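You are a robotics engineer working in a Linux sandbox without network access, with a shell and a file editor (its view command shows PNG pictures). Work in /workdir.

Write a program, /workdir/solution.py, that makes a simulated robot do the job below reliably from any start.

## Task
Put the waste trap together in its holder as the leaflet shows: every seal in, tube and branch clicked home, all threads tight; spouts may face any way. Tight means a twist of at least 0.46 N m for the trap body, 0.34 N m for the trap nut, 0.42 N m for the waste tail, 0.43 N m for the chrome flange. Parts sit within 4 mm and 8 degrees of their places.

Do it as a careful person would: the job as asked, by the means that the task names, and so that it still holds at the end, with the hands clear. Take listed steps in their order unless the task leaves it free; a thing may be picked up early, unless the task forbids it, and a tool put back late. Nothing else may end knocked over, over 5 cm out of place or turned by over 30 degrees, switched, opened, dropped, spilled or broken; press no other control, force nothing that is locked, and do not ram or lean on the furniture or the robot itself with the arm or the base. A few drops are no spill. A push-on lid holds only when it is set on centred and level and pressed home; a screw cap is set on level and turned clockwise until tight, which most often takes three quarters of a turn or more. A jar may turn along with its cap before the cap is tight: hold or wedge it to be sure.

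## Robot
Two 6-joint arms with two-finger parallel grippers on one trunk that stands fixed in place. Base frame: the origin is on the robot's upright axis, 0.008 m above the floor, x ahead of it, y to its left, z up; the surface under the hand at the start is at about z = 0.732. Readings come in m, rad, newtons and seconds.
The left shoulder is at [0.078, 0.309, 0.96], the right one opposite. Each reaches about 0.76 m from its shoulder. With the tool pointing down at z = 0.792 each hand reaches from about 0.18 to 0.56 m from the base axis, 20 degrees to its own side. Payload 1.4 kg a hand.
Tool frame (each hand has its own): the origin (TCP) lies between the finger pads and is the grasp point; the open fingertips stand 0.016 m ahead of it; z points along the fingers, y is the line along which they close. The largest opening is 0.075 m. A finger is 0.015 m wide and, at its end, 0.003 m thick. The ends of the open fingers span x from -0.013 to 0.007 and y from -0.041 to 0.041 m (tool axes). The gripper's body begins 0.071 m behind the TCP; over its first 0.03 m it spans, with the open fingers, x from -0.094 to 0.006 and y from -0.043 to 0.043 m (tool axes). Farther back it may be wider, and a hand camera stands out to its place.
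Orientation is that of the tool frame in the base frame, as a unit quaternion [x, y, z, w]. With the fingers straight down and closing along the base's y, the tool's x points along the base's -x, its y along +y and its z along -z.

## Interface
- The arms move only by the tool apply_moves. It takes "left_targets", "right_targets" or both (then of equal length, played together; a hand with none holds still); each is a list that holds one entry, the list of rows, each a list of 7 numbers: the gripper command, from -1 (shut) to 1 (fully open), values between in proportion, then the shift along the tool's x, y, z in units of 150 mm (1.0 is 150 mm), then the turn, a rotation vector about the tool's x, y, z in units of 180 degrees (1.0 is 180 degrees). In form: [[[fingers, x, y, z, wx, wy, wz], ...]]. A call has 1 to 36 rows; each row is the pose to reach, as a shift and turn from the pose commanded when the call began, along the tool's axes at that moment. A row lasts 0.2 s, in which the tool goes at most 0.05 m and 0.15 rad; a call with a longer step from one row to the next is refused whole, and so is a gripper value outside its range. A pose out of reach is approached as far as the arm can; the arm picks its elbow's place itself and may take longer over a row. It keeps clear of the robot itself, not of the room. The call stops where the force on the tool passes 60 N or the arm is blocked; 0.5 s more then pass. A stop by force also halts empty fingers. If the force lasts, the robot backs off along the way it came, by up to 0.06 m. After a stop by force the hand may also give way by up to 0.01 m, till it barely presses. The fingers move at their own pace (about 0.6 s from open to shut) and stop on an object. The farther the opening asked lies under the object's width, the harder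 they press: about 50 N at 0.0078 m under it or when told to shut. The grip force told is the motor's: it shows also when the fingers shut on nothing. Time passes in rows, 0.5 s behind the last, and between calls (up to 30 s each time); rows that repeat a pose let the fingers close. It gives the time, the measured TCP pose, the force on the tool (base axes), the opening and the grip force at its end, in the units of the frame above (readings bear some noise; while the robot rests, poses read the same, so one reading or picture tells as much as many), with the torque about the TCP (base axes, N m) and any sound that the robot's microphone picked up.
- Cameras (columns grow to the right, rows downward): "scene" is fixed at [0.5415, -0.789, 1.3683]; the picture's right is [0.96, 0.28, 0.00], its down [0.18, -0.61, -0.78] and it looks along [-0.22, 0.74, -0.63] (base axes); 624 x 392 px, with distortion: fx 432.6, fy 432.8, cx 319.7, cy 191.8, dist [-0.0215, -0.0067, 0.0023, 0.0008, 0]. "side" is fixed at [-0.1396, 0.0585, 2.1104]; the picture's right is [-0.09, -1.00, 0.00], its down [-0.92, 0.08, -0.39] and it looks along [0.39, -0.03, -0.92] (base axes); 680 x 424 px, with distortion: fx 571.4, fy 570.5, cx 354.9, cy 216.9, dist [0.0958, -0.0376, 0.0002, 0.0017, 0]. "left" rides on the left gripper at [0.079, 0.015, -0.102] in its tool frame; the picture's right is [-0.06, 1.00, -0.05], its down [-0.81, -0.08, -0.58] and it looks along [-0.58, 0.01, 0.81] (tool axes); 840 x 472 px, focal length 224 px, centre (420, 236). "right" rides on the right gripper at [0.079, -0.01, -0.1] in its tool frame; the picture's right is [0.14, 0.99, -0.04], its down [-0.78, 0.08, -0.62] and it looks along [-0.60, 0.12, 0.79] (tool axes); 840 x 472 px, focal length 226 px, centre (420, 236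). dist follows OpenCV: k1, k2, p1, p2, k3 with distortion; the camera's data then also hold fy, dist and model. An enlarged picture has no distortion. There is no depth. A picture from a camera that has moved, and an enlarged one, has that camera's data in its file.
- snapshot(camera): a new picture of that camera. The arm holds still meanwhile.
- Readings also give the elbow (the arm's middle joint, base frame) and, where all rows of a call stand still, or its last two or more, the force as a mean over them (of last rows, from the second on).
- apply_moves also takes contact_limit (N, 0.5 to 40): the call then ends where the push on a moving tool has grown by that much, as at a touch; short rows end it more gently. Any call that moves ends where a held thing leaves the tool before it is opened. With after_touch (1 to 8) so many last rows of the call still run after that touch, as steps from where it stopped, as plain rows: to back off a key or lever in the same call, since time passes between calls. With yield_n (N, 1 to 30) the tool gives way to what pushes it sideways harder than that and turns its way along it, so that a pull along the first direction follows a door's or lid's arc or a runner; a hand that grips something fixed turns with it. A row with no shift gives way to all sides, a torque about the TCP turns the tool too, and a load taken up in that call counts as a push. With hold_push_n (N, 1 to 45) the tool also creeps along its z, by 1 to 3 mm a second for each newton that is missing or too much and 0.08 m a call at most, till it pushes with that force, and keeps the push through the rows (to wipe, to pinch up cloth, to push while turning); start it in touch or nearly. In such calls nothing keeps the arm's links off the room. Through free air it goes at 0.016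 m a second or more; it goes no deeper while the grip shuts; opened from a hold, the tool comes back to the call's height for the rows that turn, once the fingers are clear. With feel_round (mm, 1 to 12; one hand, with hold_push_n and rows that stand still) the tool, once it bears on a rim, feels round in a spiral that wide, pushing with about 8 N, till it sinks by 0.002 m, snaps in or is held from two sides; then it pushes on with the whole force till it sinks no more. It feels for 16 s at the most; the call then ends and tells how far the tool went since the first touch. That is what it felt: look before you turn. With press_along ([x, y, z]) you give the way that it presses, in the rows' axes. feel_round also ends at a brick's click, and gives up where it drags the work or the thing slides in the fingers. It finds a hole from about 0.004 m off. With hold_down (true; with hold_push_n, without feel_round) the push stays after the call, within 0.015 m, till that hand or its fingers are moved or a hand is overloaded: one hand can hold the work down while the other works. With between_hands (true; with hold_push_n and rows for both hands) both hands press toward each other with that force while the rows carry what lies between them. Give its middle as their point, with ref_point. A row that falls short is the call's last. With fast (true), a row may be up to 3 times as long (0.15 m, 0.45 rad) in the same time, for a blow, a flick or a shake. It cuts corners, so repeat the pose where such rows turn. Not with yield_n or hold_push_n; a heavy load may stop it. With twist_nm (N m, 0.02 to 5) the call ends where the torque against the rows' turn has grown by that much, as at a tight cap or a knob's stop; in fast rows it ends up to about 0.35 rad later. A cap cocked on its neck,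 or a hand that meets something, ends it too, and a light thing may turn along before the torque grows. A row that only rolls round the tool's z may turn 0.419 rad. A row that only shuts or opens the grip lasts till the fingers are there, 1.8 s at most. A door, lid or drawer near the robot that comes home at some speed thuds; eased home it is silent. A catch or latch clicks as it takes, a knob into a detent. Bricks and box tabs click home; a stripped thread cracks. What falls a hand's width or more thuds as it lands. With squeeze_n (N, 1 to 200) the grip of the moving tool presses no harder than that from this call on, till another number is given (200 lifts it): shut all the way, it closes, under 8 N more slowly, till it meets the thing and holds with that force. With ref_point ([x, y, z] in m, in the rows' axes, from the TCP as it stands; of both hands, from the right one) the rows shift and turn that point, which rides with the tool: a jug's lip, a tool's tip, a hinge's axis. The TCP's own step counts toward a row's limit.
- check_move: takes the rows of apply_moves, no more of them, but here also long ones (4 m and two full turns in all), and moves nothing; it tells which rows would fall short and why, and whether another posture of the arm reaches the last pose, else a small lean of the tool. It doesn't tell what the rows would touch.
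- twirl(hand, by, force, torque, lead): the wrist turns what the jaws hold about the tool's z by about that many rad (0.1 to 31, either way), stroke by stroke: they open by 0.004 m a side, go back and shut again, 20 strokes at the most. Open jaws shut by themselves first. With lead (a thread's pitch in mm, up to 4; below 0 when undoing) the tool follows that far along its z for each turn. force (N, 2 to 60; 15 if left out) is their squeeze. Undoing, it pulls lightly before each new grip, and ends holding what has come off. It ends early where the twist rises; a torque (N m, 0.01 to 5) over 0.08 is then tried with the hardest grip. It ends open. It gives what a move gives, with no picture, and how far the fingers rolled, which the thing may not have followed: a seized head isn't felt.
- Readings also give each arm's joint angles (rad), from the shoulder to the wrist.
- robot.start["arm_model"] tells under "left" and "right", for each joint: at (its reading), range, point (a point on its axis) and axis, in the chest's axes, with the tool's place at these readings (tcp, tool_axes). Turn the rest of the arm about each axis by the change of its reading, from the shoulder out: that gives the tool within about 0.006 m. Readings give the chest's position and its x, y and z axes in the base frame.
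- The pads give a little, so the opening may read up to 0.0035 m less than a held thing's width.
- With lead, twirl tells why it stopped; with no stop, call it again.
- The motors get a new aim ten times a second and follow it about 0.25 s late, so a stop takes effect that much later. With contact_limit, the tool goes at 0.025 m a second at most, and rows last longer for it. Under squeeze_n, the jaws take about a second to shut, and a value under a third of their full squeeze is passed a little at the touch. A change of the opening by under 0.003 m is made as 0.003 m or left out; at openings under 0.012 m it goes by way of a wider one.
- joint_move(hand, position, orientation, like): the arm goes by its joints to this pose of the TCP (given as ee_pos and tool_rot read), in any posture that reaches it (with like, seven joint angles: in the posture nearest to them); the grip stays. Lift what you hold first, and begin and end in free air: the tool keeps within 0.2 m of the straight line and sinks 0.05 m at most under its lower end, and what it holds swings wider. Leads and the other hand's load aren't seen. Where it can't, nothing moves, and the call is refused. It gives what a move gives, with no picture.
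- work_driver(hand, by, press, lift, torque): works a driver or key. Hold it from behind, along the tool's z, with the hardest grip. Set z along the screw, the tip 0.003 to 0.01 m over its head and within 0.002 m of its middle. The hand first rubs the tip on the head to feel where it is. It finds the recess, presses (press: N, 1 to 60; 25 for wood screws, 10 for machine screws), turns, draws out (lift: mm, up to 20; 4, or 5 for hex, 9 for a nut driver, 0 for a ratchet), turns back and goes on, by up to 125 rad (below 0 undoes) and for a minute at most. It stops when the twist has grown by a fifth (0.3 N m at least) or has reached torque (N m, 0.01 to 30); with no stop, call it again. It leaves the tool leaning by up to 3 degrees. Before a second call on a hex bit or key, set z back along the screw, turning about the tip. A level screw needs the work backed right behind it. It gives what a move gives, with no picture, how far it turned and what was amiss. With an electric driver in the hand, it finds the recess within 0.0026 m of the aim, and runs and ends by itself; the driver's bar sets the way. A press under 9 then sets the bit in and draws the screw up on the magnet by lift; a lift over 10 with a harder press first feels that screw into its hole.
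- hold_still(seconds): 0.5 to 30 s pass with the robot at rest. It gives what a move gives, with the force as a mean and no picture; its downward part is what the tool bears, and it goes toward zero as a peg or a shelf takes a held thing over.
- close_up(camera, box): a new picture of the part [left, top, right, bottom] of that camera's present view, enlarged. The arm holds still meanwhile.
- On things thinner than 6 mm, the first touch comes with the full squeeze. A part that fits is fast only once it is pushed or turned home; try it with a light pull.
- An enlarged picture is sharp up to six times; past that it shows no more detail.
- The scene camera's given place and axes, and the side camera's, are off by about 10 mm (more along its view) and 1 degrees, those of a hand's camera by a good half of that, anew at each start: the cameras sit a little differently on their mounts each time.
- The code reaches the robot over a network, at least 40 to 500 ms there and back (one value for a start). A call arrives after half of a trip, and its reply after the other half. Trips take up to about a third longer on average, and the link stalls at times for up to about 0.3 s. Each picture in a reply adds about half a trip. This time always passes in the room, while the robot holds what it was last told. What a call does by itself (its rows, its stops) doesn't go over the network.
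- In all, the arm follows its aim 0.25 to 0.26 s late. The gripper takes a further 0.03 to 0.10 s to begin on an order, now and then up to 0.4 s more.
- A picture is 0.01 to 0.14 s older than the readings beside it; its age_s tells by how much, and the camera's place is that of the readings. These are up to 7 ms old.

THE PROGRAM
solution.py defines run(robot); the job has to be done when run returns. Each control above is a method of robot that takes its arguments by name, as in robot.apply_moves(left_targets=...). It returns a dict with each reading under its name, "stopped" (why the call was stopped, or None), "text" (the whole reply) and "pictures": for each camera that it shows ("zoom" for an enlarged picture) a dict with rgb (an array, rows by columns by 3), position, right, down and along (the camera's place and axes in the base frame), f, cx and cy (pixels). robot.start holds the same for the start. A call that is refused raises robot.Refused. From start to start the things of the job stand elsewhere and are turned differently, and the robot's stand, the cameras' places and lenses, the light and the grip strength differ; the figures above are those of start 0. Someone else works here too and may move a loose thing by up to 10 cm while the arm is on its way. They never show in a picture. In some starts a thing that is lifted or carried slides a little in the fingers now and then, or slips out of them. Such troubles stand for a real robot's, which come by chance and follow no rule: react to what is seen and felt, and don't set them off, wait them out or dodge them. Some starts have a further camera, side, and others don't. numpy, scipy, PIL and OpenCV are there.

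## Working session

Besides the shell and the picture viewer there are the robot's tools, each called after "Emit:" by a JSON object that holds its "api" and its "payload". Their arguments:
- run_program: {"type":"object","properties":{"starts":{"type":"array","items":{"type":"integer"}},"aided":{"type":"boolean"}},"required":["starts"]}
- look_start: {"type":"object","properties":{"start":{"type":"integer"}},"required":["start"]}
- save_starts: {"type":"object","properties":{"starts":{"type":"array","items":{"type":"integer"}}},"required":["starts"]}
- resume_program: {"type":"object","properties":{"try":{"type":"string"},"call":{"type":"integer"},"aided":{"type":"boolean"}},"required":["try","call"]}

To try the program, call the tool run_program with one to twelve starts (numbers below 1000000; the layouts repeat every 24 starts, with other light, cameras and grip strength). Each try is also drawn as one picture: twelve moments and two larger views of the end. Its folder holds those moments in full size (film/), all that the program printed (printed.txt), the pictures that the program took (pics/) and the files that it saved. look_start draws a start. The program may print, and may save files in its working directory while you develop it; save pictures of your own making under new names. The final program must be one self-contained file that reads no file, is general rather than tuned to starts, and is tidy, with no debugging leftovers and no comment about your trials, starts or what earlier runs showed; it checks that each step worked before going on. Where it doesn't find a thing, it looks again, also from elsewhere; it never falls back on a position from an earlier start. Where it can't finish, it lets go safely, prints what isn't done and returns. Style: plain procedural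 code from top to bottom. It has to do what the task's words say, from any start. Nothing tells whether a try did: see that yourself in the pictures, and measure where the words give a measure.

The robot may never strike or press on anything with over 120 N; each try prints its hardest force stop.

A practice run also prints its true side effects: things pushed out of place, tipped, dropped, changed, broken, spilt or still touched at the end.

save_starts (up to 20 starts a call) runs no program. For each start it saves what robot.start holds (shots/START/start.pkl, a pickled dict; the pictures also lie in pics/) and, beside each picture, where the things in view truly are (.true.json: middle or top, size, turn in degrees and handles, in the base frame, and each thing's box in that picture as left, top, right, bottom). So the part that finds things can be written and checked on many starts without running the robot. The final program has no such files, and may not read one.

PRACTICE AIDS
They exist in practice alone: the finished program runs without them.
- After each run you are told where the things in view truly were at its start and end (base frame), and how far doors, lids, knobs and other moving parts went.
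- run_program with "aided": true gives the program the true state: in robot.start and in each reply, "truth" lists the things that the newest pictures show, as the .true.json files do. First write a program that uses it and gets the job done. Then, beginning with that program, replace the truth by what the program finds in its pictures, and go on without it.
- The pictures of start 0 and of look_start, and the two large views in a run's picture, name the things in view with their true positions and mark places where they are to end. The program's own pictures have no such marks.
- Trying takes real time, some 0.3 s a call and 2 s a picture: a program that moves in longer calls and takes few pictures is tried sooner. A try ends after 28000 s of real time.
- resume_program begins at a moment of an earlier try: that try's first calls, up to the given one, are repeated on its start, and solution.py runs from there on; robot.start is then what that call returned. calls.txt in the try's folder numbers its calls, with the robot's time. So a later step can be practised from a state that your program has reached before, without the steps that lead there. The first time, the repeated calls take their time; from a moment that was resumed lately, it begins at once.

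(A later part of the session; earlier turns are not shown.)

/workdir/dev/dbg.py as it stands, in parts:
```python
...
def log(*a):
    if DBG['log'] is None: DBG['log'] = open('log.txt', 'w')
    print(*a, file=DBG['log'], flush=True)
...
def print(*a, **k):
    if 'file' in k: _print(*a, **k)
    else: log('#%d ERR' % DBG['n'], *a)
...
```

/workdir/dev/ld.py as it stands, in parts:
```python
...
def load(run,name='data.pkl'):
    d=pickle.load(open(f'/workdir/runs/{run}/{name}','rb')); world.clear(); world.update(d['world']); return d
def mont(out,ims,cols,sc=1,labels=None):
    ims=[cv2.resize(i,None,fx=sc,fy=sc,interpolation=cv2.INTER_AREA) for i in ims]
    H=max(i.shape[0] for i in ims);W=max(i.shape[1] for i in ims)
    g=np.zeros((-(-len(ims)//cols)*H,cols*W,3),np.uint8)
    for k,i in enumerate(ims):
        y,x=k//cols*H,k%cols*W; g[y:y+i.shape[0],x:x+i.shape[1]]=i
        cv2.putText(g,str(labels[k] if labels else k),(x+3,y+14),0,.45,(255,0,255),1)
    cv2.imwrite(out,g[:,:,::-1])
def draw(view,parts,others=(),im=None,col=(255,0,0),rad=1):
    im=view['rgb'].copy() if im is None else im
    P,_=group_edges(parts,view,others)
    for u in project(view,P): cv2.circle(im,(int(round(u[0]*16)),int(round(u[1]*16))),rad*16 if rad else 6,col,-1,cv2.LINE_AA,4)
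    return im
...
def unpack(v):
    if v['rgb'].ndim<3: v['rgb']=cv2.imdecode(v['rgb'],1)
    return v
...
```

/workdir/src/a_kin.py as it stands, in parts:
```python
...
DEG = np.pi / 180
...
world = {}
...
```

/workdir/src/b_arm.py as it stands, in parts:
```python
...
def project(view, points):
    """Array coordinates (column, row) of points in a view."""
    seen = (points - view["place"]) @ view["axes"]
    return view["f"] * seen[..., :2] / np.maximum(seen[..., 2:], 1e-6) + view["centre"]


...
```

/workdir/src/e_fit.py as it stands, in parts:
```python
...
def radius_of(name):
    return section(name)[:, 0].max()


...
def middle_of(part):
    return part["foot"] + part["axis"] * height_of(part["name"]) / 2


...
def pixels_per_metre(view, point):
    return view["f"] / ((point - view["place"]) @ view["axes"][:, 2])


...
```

```bash
cd /workdir; cat > dev/u27.py <<'E'
# zoomed overlay of best load fit: u27.py cols run:n,n
exec(open('/workdir/dev/ld.py').read())
ims=[];lab=[]
for a in sys.argv[2:]:
    run,ns=a.split(':'); world.update(pickle.load(open(sorted(glob.glob(f'/workdir/runs/{run}/ck*.pkl'))[0],'rb'))[1])
    for n in ns.split(','):
        D=[pickle.load(open(f,'rb')) for f in sorted(glob.glob(f'/workdir/runs/{run}/m/{int(n):03d}_*.pkl'),key=lambda f:int(f.split('_')[-1][:-4]))]
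        v=unpack(D[0]['view']); L=[d for d in D if len(d['after'])==1]; d=max(L,key=lambda d:d['share']); p=d['after'][0]
        k=3; c=project(v,middle_of(p)); r=pixels_per_metre(v,middle_of(p))*(radius_of(p['name'])+.009); s=220/r
        M=np.array([[s,0,220-s*c[0]],[0,s,190-s*c[1]]]); w=dict(v,rgb=cv2.warpAffine(v['rgb'],M,(440,330),flags=cv2.INTER_CUBIC),f=v['f']*s,centre=M@[*v['centre'],1])
        im=draw(w,[p],d['others'],rad=0)
        if len(D[-1]['after'])>1: im=draw(w,D[-1]['after'],[p],im,col=(0,0,255),rad=0)
        ims.append(im[::-1,::-1]); lab.append('%s:%s %.2f t%.0f T%d'%(run[-3:],n,d['share'],np.arccos(p['axis'][2])/DEG,d['truth'][p['name']]['tilt']))
mont('/workdir/dev/a.png',ims,int(sys.argv[1]),1,lab)
E
python3 dev/u27.py 3 046_start123:577,579,591,614 046_start126:560,568 046_start142:275,284,301
```

```text
(no output)
```

View /workdir/dev/a.png

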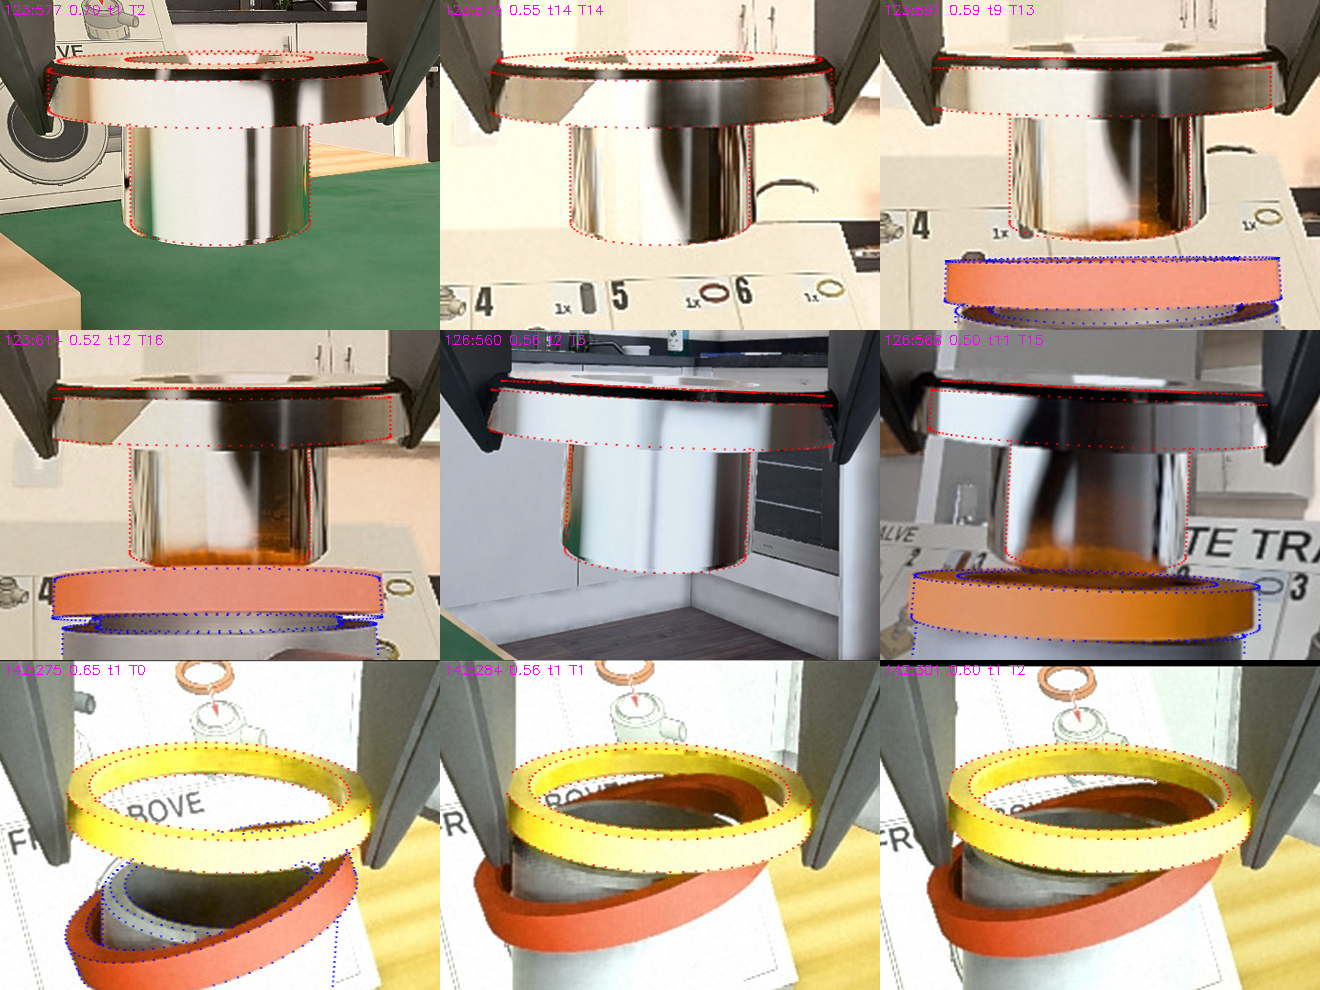

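```bash
cd /workdir; cat > dev/u28.py <<'E'
import sys,re,glob
seal,nxt=sys.argv[1:3]; R=[]
for f in sorted(f for r in sys.argv[3:] for f in glob.glob(f'/workdir/runs/{r}_start*/log.txt')):
    L=open(f).read().split('\n'); o=[];n=0;on=False;lean=''
    for l in L:
        if 'PICK '+seal in l: lean=l.split('lean')[1].split('t')[0]
        if 'on trap '+seal in l and not on: o.append(re.sub(r'\.0([],])',r'\1',l.split('seal')[1]).replace('ct0','').replace('-1000.0','-'))
        if 'PICK '+nxt in l: on=True
        if on and 'started?' in l: n+=1
        if 'RESULT '+nxt in l: break
    if o and n: R.append((n,f.split('/')[-2].replace('_start',':'),'n%d'%len(o),lean,o[-1]))
for r in sorted(R): print(*r)
E
python3 dev/u28.py red yellow 041 043 045 046
```

```text
1 041:10 n1  35 1   [0.5, -5] 14 0.53 oh 0.6 T [1, 0, -4] t13 
1 041:21 n1  30 1   [1.3, -4.7] 14 0.8 oh 1.5 T [1, 0, -4] t13 
1 041:32 n1  15 -1   [0.8, -4.7] 11 0.66 oh - T [0, 0, -4] t11 
1 043:116 n1  25 1   [0.4, -6] 12 0.7 oh - T [1, 0, -5] t12 
1 043:29 n1  35 1   [0.4, -5.9] 9 0.67 oh - T [0, 0, -5] t8 
1 043:56 n1  15 -1   [0.8, -4.1] 12 0.64 oh 1.1 T [1, -1, -3] t12 
1 043:80 n1  15 -1   [0.3, -7.1] 12 0.58 oh - T [1, -1, -6] t12 
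1 043:91 n1  45 -1   [0.5, -3.6] 8 0.72 oh - T [0, 0, -3] t8 
1 045:120 n1  30 1   [0.3, -6.1] 13 0.64 oh - T [0, 0, -5] t13 
1 045:122 n1  30 1   [0.5, -4.3] 7 0.73 oh - T [-1, 0, -3] t7 
1 045:129 n1  50 1   [0.3, -5.1] 13 0.67 oh - T [0, 1, -5] t13 
1 045:131 n1  40 1   [0.4, -4] 9 0.69 oh - T [0, 1, -3] t9 
1 045:135 n1  30 1   [0.4, -1.3] 13 0.8 oh 0.3 T [0, 1, -0] t12 
1 045:136 n1  20 1   [0.3, -3.2] 14 0.65 oh 0.3 T [1, 0, -2] t14 
1 046:128 n1  20 -1   [0.9, -1.1] 12 0.56 oh 1.2 T [0, -2, -0] t12 
1 046:137 n1  52 1   [0.8, 1.3] 13 0.81 oh 0.6 T [0, 0, 2] t13 
1 046:141 n1  30 1   [0.8, -5] 11 0.73 oh - T [0, 0, -4] t11 
1 046:143 n1  35 1   [0.2, -5.6] 11 0.7 oh - T [-1, 0, -4] t11 
2 041:25 n1  50 1   [0.4, -1.6] 12 0.71 oh 0.3 T [0, 1, -1] t12 
2 041:37 n1  45 -1   [0.9, -1.4] 13 0.81 oh 0.8 T [1, -1, -1] t13 
2 041:44 n1  25 1   [0.1, -5.8] 18 0.58 oh 0.9 T [0, 1, -6] t18 
2 043:67 n1  45 -1   [0.2, -1.9] 11 0.73 oh 0.3 T [-1, 0, -1] t11 
2 043:68 n2  25 -1   [1.7, -3.9] 15 0.72 oh 2.3 T [0, -2, -3] t14 
2 043:87 n1  35 -1   [0.3, -6.4] 15 0.75 oh - T [0, 0, -6] t15 
2 043:89 n1  40 -1   [0.7, -4.7] 15 0.75 oh 1.2 T [-2, -1, -4] t15 
2 045:124 n1  30 1   [0.7, -1.7] 10 0.8 oh 0.6 T [1, 0, -1] t10 
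2 046:138 n1  20 -1   [1.1, -1.6] 11 0.59 oh 1.4 T [0, -1, -1] t10 
2 046:140 n1  25 1   [0.9, -5.3] 13 0.72 oh - T [0, 0, -4] t13 
3 041:18 n1  20 -1   [0.9, -3.3] 9 0.58 oh 1.1 T [0, -1, -3] t9 
3 041:43 n1  45 -1   [0.4, -1] 12 0.73 oh 0.4 T [-1, 0, -0] t12 
3 041:6 n1  30 1   [0.5, -4.7] 15 0.69 oh 0.8 T [0, 1, -3] t15 
3 045:132 n1  25 1   [1, -5] 18 0.51 oh 1.8 T [0, 2, -4] t19 
3 046:127 n1  25 1   [0.9, -0.2] 12 0.78 oh 0.9 T [1, 0, -0] t12 
4 041:23 n2  40 -1   [0.5, -6.6] 24 0.63 oh 1.7 T [-1, -1, -6] t24 
4 041:27 n1  40 1   [0.2, -3.1] 7 0.76 oh 0.4 T [0, 0, -2] t7 
4 043:75 n1  40 1   [0.2, -4.5] 15 0.79 oh 0.7 T [0, 1, -4] t16 
4 045:121 n1  50 1   [0.9, -2.4] 13 0.7 oh 1.3 T [1, -1, -2] t12 
4 045:134 n1  25 -1   [0.9, -3.2] 11 0.58 oh 1.2 T [-1, -2, -2] t11 
4 046:123 n1  40 1   [1.1, -4.1] 12 0.76 oh 0.3 T [0, 0, -3] t12 
5 043:77 n1  35 1   [1.5, -5.3] 14 0.71 oh - T [1, 0, -4] t14 
5 045:133 n1  45 -1   [0.6, -4.3] 14 0.66 oh 0.6 T [0, -1, -4] t14 
5 045:74 n1  30 1   [1.7, -3] 12 0.57 oh 2.0 T [1, 2, -2] t11 
5 046:126 n1  30 1   [0.7, -5.5] 17 0.7 oh 0.8 T [-1, 1, -4] t18 
5 046:130 n1  35 1   [1.3, -1.6] 12 0.83 oh 1.7 T [0, 2, -0] t12 
6 041:33 n1  45 -1   [1.4, -1.4] 14 0.77 oh 1.8 T [-1, -1, -1] t14 
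6 046:139 n1  40 -1   [1.4, -3.3] 11 0.78 oh 1.7 T [1, -2, -2] t11 
9 046:142 n1  25 1   [0.6, -5] 20 0.56 oh 1.6 T [0, 2, -4] t20 
```

```bash
cd /workdir && wc -l src/*.py && cat src/k_fit.py
```

```text
    96 src/a_kin.py
   264 src/b_arm.py
    64 src/d_shape.py
   261 src/e_fit.py
   113 src/f_cal.py
   260 src/g_find.py
   286 src/h_plan.py
   108 src/i_survey.py
   335 src/j_work.py
   485 src/k_fit.py
    18 src/z_main.py
  2290 total


# ---------------------------------------------------------------- the growing trap

def stack():
    return [world["parts"][name] for name in world["fitted"]]


def stack_axis():
    return world["parts"]["trap cup"]["axis"]


def rim_for(name):
    """The middle of the rim over or into which a part goes."""
    return top_of(world["parts"][SEATS[name][0]])


def seated(name, short=0.0):
    """A part as it stands when it is home, or short of that."""
    part = solid(name, rim_for(name) + (short - SEATS[name][1] * MM) * stack_axis(), stack_axis())
    return dict(part, spout=world["spouts"].get(name, part["spout"]))


def upper_stack():
    top = max(extent(part)[1] for part in stack())
    return [part for part in stack() if middle_of(part)[2] > top - 0.085]


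def move_stack(seen):
    """Take the whole trap to stand as one of its parts is seen to."""
    known = world["parts"][seen["name"]]
    shift, rotation = middle_of(seen) - middle_of(known), np.cross(known["axis"], seen["axis"])
    world["parts"].update({part["name"]: moved(part, shift, rotation, middle_of(known)) for part in stack()})


def see_stack(view, others=()):
    """Measure where the trap stands for the hand that looks, and how it leans in its holder."""
    pivot = middle_of(upper_stack()[-1])
    righted = [moved(part, 0, 0.5 * np.cross(stack_axis(), UP), pivot) for part in upper_stack()]
    found, share = measure(righted, view, others, 12 * MM, 10 * MM, 1 * DEG)
    world["tipped"] = share < (0.18 if np.linalg.norm(middle_of(found[-1]) - pivot) < 5 * MM else 0.27)
    if world["tipped"]:
        raise RuntimeError("the trap does not stand as it did")
    move_stack(found[-1])


def right_trap(name):
    """Find the trap again and, if it has tipped in its holder, take it by its top and stand it upright."""
    upper, foot = upper_stack(), world["parts"]["trap cup"]["foot"]
    tilts = [0 * UP] + [angle * DEG * way for angle in (7, 10, 13) for way in heading(np.arange(16) * np.pi / 8)]
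    for hand in sorted(HANDS, key=lambda hand: hand != nearest_hand(foot)) * 2:
        if not hover_over_trap(hand, name, 0.035):
            continue
        view = look(hand, np.concatenate([box_around(part, 0.035) for part in upper]))
        guesses = [measure([moved(part, 0, np.cross(stack_axis(), UP) + tilt, foot) for part in upper], view, (), 0.025, 0.02, 4 * DEG)[0]
                   for tilt in tilts]
        found, share = max((refine(guess, [view], tilt_spread=4 * DEG) for guess in guesses), key=lambda result: result[1])
        top = max(found, key=lambda part: top_of(part)[2])
        if share < 0.3:
            continue
        if top["axis"][2] > np.cos(4 * DEG):
            move_stack(top)
            world["tipped"] = False
            return
        axes = true_pose(hand)[1]
        grasp = top_of(top) - 8 * MM * top["axis"] - axes @ PINCH
        go(hand, [joints_for(hand, grasp + height * MM * UP, axes) for height in (45, 10, 3, 0)], speed=0.4)
        turns = turn(np.outer([0.2, 0.5, 0.8, 1, 1], np.cross(top["axis"], UP)))
        go(hand, joints_for(hand, foot + turns @ (grasp - foot), turns @ axes), [0, 0, 0, 1, 2], grip=0)
        rise(hand, 0.045, grip=FULL_GAP)
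    raise RuntimeError("the trap is not upright in its holder")


def look_at_joint(hand, part):
    return look(hand, np.r_[box_around(part, 0.01), box_around(solid("trap cup", rim_for(part["name"]) - 0.055 * UP), 0.01)])


def off_rim(part):
    """How many millimetres a part's mouth is beside the trap's axis, and how many over its rim."""
    offset = (part["foot"] + MOUTHS.get(part["name"], 0) * part["axis"] - rim_for(part["name"])) / MM
    return np.linalg.norm(np.cross(offset, stack_axis())), offset @ stack_axis()


def askew(part):
    return np.arccos(np.clip(part["axis"] @ stack_axis(), -1, 1))


def is_started(part):
    """Whether a rigid part is past its rim."""
    aside, height = off_rim(part)
    return not is_soft(part["name"]) and aside < 8 and height < -3.5 and askew(part) < 10 * DEG


def see_joint(hand):
    """Measure the held part and the trap in one picture."""
    view = look_at_joint(hand, held_part(hand))
    see_load(hand, view, upper_stack())
    see_stack(view, [held_part(hand)])


def facing_spin(hand):
    """The spin at which the tool points at the trap the way the arm does."""
    return azimuth_of(world["parts"]["trap cup"]["foot"] - shoulder(hand))


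def spin_of(hand):
    closing = true_pose(hand)[1][:, 1]
    return facing_spin(hand) + (np.arctan2(-closing[0], closing[1]) - facing_spin(hand) + np.pi) % (2 * np.pi) - np.pi


def spin_range(hand, load):
    """The spins between which a hand can turn a part on its seat."""
    spins = facing_spin(hand) + np.arange(-90, 91, 5) * DEG
    q = joints_holding(hand, load, seated(load["name"], 3 * MM)["foot"], spins)
    free = (joint_room(q) > 0.16) & (q[:, 2] > 0.75) & (clearance(hand, q, FULL_GAP, None, [load["name"], *world["fitted"]]) > 6 * MM)
    runs, count = ndimage.label(free)
    spins = spins[runs == 1 + np.bincount(runs)[1:].argmax()] if count else spins[18:19]
    return spins[0], spins[-1]


def fitting_spin(hand, load, spare=0.0):
    """Cost and spin of the best way to hold a part from over the trap down to its seat, with some reach to spare."""
    name, turns = load["name"], np.arange(-60, 61, 6) * DEG
    feet = np.linspace(seated(name)["foot"], rim_for(name) + 0.04 * UP, 3)[:, None]
< truncated lines 197-250 >
...teer, 1, aim)], push)
        height = off_rim(held_part(hand))[1]
        log('    press aim %.1f at %.1f aside %.1f push %.1f' % (aim, height, off_rim(held_part(hand))[0], push), r1(reading(hand, 'ft_force')), rel(world[hand]['load']['name']), r1(steer[:2]))
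        push = max(0.0, push + 0.27 * (height - aim))
        steer = np.clip(steer + miss(hand, over_rim(hand, spin, UP, 0, height)) / MM, -7, 7) * (height > -2)
    if push > 2:
        go(hand, [over_rim(hand, spin, UP, 0, height)] * 2, [push / 2, 0])


def set_on(hand):
    """Start the held part on its rim: tilted, with one edge first, then drawn home and righted.

    A seal that still hangs on the rim is first pressed over it with the level part.
    """
    name = world[hand]["load"]["name"]
    spin = fitting_spin(hand, world[hand]["load"])[1]
    side, skirt = -1 if name in GOES_INSIDE else 1, MOUTHS.get(name, 0) / MM
    on_seal = is_soft(world["fitted"][-1]) and name not in GOES_INSIDE

    def at(offset, height, tilt=1.0):
        return over_rim(hand, spin, -heading(spin), side * offset, height, tilt * min(3.7 / BORES[name], 13 * DEG))

    travel(hand, at(0, 30, 0) if on_seal else at(3.5, 28 + skirt), rest=1)
    see_joint(hand)
    if skirt:
        go(hand, [at(3.5, height + skirt) for height in (18, 13, 11, 10)], speed=0.5)
        line_up(hand, lambda: at(3.5, 10 + skirt), 2.5, 5)
    for attempt in range(4 if on_seal else 6):
        if on_seal and attempt < (3 if name in RINGS else 1):
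            go(hand, [at(0, height, 0) for height in (18, 13, 11, 10)], speed=0.5)
            if not line_up(hand, lambda: at(0, 10, 0), 1.2):
                continue
            settle(hand, at(0, 4 - min(attempt, 1), 0), 1.0, 2.5, 3)
        else:
            go(hand, [at(3.5, height) for height in (16, 11, 9, 8)], speed=0.5)
            if not line_up(hand, lambda: at(3.5, 8)):
                continue
            settle(hand, at(3.5, -0.5), 1.5, 1.3)
            pull = 3 + attempt / 2
            go(hand, [at(1.5, -1.5), at(-1, -2), at(-pull, -2.5), at(-pull, -2.5)])
            go(hand, [at(-pull, -4 - step / 2, 1 - step / 7) for step in range(8)] + [at(-1, -8, 0), at(0, -9, 0)])
        press_down(hand, 6, 8 if on_seal else 3)
        see_load(hand, look_at_joint(hand, held_part(hand)), upper_stack())
        log('#%d started?' % DBG['n'], attempt, r1(off_rim(held_part(hand))), 'askew %.0f' % (askew(held_part(hand)) / DEG), rel(name), rel(world['fitted'][-1]))
        if is_started(held_part(hand)):
            return
        go(hand, [at(0, 4, 0), at(0, 16, 0)], speed=0.5)
    if on_seal:
        world["missing"].add(world["fitted"][-1])
    rise(hand, 0.02 + skirt * MM)
    raise RuntimeError(f"the {name} would not start on the {SEATS[name][0]}")


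def hook_seal(hand):
    """Hook a seal that is held by its wall over the far side of the rim, and draw it against the neck.

    The fingers stay above the rim; when they open, the seal drops round the neck.
    """
    load = world[hand]["load"]
    name, spin = load["name"], fitting_spin(hand, load)[1]
    low = load["side"] * heading(spin + np.pi / 2)
    near, far = max(tips_under(load) / MM, 1) + 2.5, -min(4, SEATS[name][1] - 0.5)

    def at(offset, height):
        return over_rim(hand, spin, low, offset, height + (near + far) / 2, (near - far) / (2 * BORES[name]))

    travel(hand, at(2.5, 26), rest=1)
    see_joint(hand)
    for _ in range(4):
        go(hand, [at(2.5, height) for height in (15, 11, 9, 8)], speed=0.5)
        line_up(hand, lambda: at(2.5, 7), 1.3, 2.5)
        line_up(hand, lambda: at(2.5, 0), 1.5, 1.3)
        go(hand, [at(offset, 0) for offset in (1, -0.5, -2, -2)])
        see_joint(hand)
        if is_at(hand, at(-0.5, -0.5), 1.9, 2.7):
            break
        go(hand, [at(1, 0), at(1, 4)])


def overhang(seal):
    """How far a seal's inner edge is in from its place where it is still over the rim, and in which direction from the axis."""
    name, (first, second), angles = seal["name"], across_axes(seal["axis"]), np.arange(36)[:, None] * 10 * DEG
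    edge = seal["foot"] - rim_for(name) + BORES[name] * MM * (np.cos(angles) * first + np.sin(angles) * second)
    inward = np.where(edge[:, 2] > -1 * MM, BORES[name] * MM - np.hypot(edge[:, 0], edge[:, 1]), -1)
    return inward.max(), unit(edge[inward.argmax()] * [1, 1, 0])


def nudge_seal(hand, seal):
    """Draw the side of a seal that hangs on the rim off it, from inside, with shut fingers."""
    rim, way, (position, axes) = rim_for(seal["name"]), overhang(seal)[1], true_pose(hand)
    outline = finger_edges(hand, true_joints(hand), 0)[0] - position
    tips = outline[outline[:, 2] < outline[:, 2].min() + max(extent(seal)[1] - rim[2] - 2 * MM, 3 * MM)]
    inside = np.r_[(middle_of(seal) + 0.018 * seal["axis"] - (tips.max(0) + tips.min(0)) / 2)[:2], rim[2] + 1.8 * MM - tips[:, 2].min()]
    stroke = ((BORES[seal["name"]] + 1) * MM - ((inside + tips - rim) @ way).max()) * way

    def at(share, height):
        return joints_for(hand, inside + share * stroke + height * MM * UP, axes)

    go(hand, [at(0, height) for height in (25, 12, 7, 5, 4)], grip=0, speed=0.5)
    for share in (0, 0.5, 1):
        settle(hand, at(share, 0), 1.0, 1.2)
    go(hand, [at(0.5, 1), at(0, 3), at(0, 25)], speed=0.4)
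    go(hand, [joints_for(hand, position, axes)], gap=FULL_GAP, rest=2)


def locate_on_trap(name, view):
    """The likeliest pose of a part between its rim and its seat, and a score for it."""
    guesses = [seated(name, short) for short in np.arange(0, SEATS[name][1] + 4, 6) * MM]
    if name in RINGS:
        for tilt, aside, depth in ((15 * DEG, 0.1, 5), (35 * DEG, 0.3, 7), (83 * DEG, 0.85, 17)):
            hanging = seated(name, (SEATS[name][1] - depth) * MM)
            guesses += [moved(hanging, aside * radius_of(name) * low, tilt * np.cross(UP, low)) for low in heading(np.arange(12) * 30 * DEG)]
        return locate_ring(guesses, view, upper_stack())
    found = [measure([guess], view, upper_stack(), 5 * MM, 3 * MM, 3 * DEG) for guess in guesses]
    return max(((part, share * colour_share(part, view, upper_stack())) for (part,), share in found), key=lambda result: result[1])


def see_on_trap(hand, name):
    """Look for a part on the trap; false if it is not there."""
    view = look_at_joint(hand, seated(name, SEATS[name][1] * MM))
    world["missing"].add(name)
    world["parts"][name] = seated(name)
    see_stack(view, [] if name in RINGS else [seated(name)])
    part, score = locate_on_trap(name, view)
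    log('#%d on trap' % DBG['n'], name, r1(off_rim(part)), round(askew(part) / DEG), round(float(score), 2), 'oh %.1f' % (overhang(part)[0] / MM), rel(name))
    if score > 0.25:
        world["missing"].discard(name)
        world["parts"][name] = part
    return score > 0.25


def sits_well(part):
    """Whether a part is in its place; a ring or the collar need only be on its neck, for the next part takes it along."""
    name, (aside, height) = part["name"], off_rim(part)
    if is_soft(name):
        return aside < 5 and height < 3 and askew(part) < 25 * DEG and overhang(part)[0] < (2.2 + 0.4 * part.get("nudges", 0)) * MM
    if name in (*RINGS, "overflow collar"):
        return aside < 5 and height < -5
    if name == "basin stopper" and world["popped"]:
        return False
    return aside < 4 and abs((part["foot"] - seated(name)["foot"]) @ stack_axis()) < 2 * MM and askew(part) < 7 * DEG


def is_on_trap(hand, name):
    """Look for a part on the trap, and centre it there if it is a seal."""
    for nudges in range(5):
        if not see_on_trap(hand, name):
            return False
        part = world["parts"][name] = dict(world["parts"][name], nudges=nudges)
        if not is_soft(name) or sits_well(part) or askew(part) > 55 * DEG or nudges == 4:
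            return True
        nudge_seal(hand, part)


# ---------------------------------------------------------------- clicks and threads

def press_home(hand, push):
    """Press once on the held part, with a push that rises and falls without a pause."""
    q = over_rim(hand, spin_of(hand), UP, 0, off_rim(held_part(hand))[1])
    pushes = np.r_[np.linspace(0, push - 3, int(push / 5))[1:], push - 1.5, push, push * np.array([0.75, 0.5, 0.3, 0.12, 0])]
    stopped = go(hand, [q] * len(pushes), pushes)
    log('#%d pressed' % DBG['n'], push, r1(off_rim(held_part(hand))), r1(reading(hand, 'ft_force')), rel(world[hand]['load']['name']))
    if stopped:
        renew_command(hand)


def press_to_click(hand):
    """Press on the held part, harder each time, until there is a click; false if none comes."""
    world["heard"] = ""
    for push in (20, 34, 46, 54, 60):
        press_home(hand, push)
        if clicked():
            break
    return clicked()


def mend_click(hand):
    """If a click joint was heard to come apart, press it home again by way of the held part, provided that this bears on it."""
    if world["popped"] and world[hand]["load"]["name"] in ("hose branch", "waste tail", "chrome flange", "basin stopper"):
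        world["popped"] = False
        press_to_click(hand)


def click_home(hand):
    """Click the held part home. A dip tube that does not click is upside down, and is taken out again."""
    name, spin, height = world[hand]["load"]["name"], spin_of(hand), off_rim(held_part(hand))[1]
    if press_to_click(hand):
        return
    if name == "dip tube":
        go(hand, [over_rim(hand, spin, UP, 0, out) for out in np.linspace(height, 25, 12)])
        put_down(hand)
        world["parts"][name] = turned_over(world["parts"][name])
    raise RuntimeError(f"the {name} did not click")


def twist_on(hand, centre):
    """The torque with which the hand twists something clockwise about an upright axis."""
    return float((reading(hand, "ft_torque") + np.cross(true_pose(hand)[0] - centre, reading(hand, "ft_force")))[2])


def screw_home(hand):
    """Turn the held part clockwise, stroke by stroke, until it is tight. Returns how far it was turned."""
    name = world[hand]["load"]["name"]
    hold = as_held(name, world[hand]["load"]["lean"])
    first, last = spin_range(hand, hold)
    wanted, turned = TIGHT[name] + 0.35, 0.0

    def arc(end, step):
        spins = np.linspace(spin_of(hand), end, 2 + int(abs(end - spin_of(hand)) / (step * DEG)))[1:]
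        return joints_holding(hand, world[hand]["load"], seated(name, THREAD_LENGTH * max(1 - turned / THREAD_TURN, 0))["foot"], spins)

    def regrip(end):
        spout, world[hand]["load"] = held_part(hand)["spout"], hold
        path = arc(end, 7)
        go(hand, path, grip=opening_for(hold))
        settle(hand, path[-1], 2.5, 2.5, 6)
        world[hand]["load"] = dict(hold, spout=spout @ true_pose(hand)[1])

    while turned < 2.5 * THREAD_TURN:
        start, path = spin_of(hand), arc(first, 7 if turned + spin_of(hand) - first < 0.75 * THREAD_TURN else 4.5)
        push = 4 if turned < 1.2 * THREAD_TURN else 9
        stopped = go(hand, [*path, path[-1]], [push] * len(path) + [0], grip=0, twist_nm=0.3)
        turned += max(start - spin_of(hand), 20 * DEG)
        log('  stroke %d..%d turned %d twist %.2f' % (start / DEG, spin_of(hand) / DEG, turned / DEG, twist_on(hand, rim_for(name))), r1(reading(hand, 'ft_force')), r1(reading(hand, 'finger_gap'), 1e3), 'STOP' if stopped else '', rel(name), yaws())
        stiff = stopped or twist_on(hand, rim_for(name)) > 0.4
        mend_click(hand)
        if stiff:
            regrip(min(last, (first + last) / 2 + 20 * DEG))
            command(hand, [], grip=0)
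            start, twist = spin_of(hand), 0.0
            for _ in range(12):
                go(hand, arc(spin_of(hand) - 3.5 * DEG, 2), 4, twist)
                twist = max(twist_on(hand, rim_for(name)), 0)
                log('    proof %.1f %.2f' % (spin_of(hand) / DEG, twist), r1(reading(hand, 'ft_force')), rel(name), yaws())
                if twist > wanted or spin_of(hand) < first:
                    break
            go(hand, [*arc(spin_of(hand), 2)] * 2, [2, 0], [twist / 2, 0])
            turned += max(start - spin_of(hand), 0)
            if twist > wanted:
                return turned
        regrip(last)
    command(hand, [], grip=0)
    world["popped"] |= "hose branch" in world["fitted"]  # a branch that is not clicked home turns along
    raise RuntimeError(f"the {name} does not get tight")


# ---------------------------------------------------------------- the job

def attach(hand, attempt):
    """Fit the held part to the trap, let go of it and check that it sits in its place."""
    name, world["heard"] = world[hand]["load"]["name"], ""
    if is_soft(name):
        hook_seal(hand)
    else:
        if not is_started(held_part(hand)):
            set_on(hand)
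        short = THREAD_LENGTH if name in TIGHT else max(tips_under(world[hand]["load"]) + 1.5 * MM, 0)
        press_down(hand, SEATS[name][1] - (MOUTHS.get(name, 0) + short) / MM, 10)
        world["parts"].update({below: seated(below) for below in world["fitted"][1:]})
    if name in CLICKS and not clicked():
        click_home(hand)
    if name == "basin stopper":
        press_home(hand, min(44 + 8 * attempt, 60))
    if name not in TIGHT:
        mend_click(hand)
    felt_home = name in CLICKS or (name in TIGHT and screw_home(hand) > 0.8 * THREAD_TURN)
    world["spouts"][name] = held_part(hand)["spout"]
    let_go(hand, seated(name))
    if not felt_home and not (is_on_trap(hand, name) and sits_well(world["parts"][name])):
        raise RuntimeError(f"the {name} does not sit in its place")


def free_hands():
    """Let go safely of whatever is held."""
    for hand in (hand for hand in HANDS if world[hand]["load"]):
        if is_started(held_part(hand)):
            let_go(hand, held_part(hand))
        else:
            put_down(hand)


def fit(name):
    """Find, fetch and attach a part, trying again after a mishap."""
    patience = world["reply"]["time_s"] + 600
    world.update(missed=[], refuted=[])
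    for attempt in range(8):
        if world["fitted"][-1] in world["missing"]:
            fit(world["fitted"].pop())
        try:
            free_hands()
            if world["tipped"]:
                right_trap(name)
            lost = name in world["missing"] or name not in world["parts"]
            if lost:
                search(name)
            if name == "dip tube" and (lost or attempt == 0):
                orient_tube()
            if name in (*TIGHT, *CLICKS) or not sits_well(world["parts"][name]):
                attach(fetch(name), attempt)
            if not is_soft(name):
                world["parts"][name] = seated(name)
            world["fitted"].append(name)
            return
        except (RuntimeError, world["robot"].Refused) as trouble:
            print(f"Mishap: {trouble}.")
        if world["reply"]["time_s"] > patience:
            break
    raise RuntimeError(f"the {name} could not be fitted")
```

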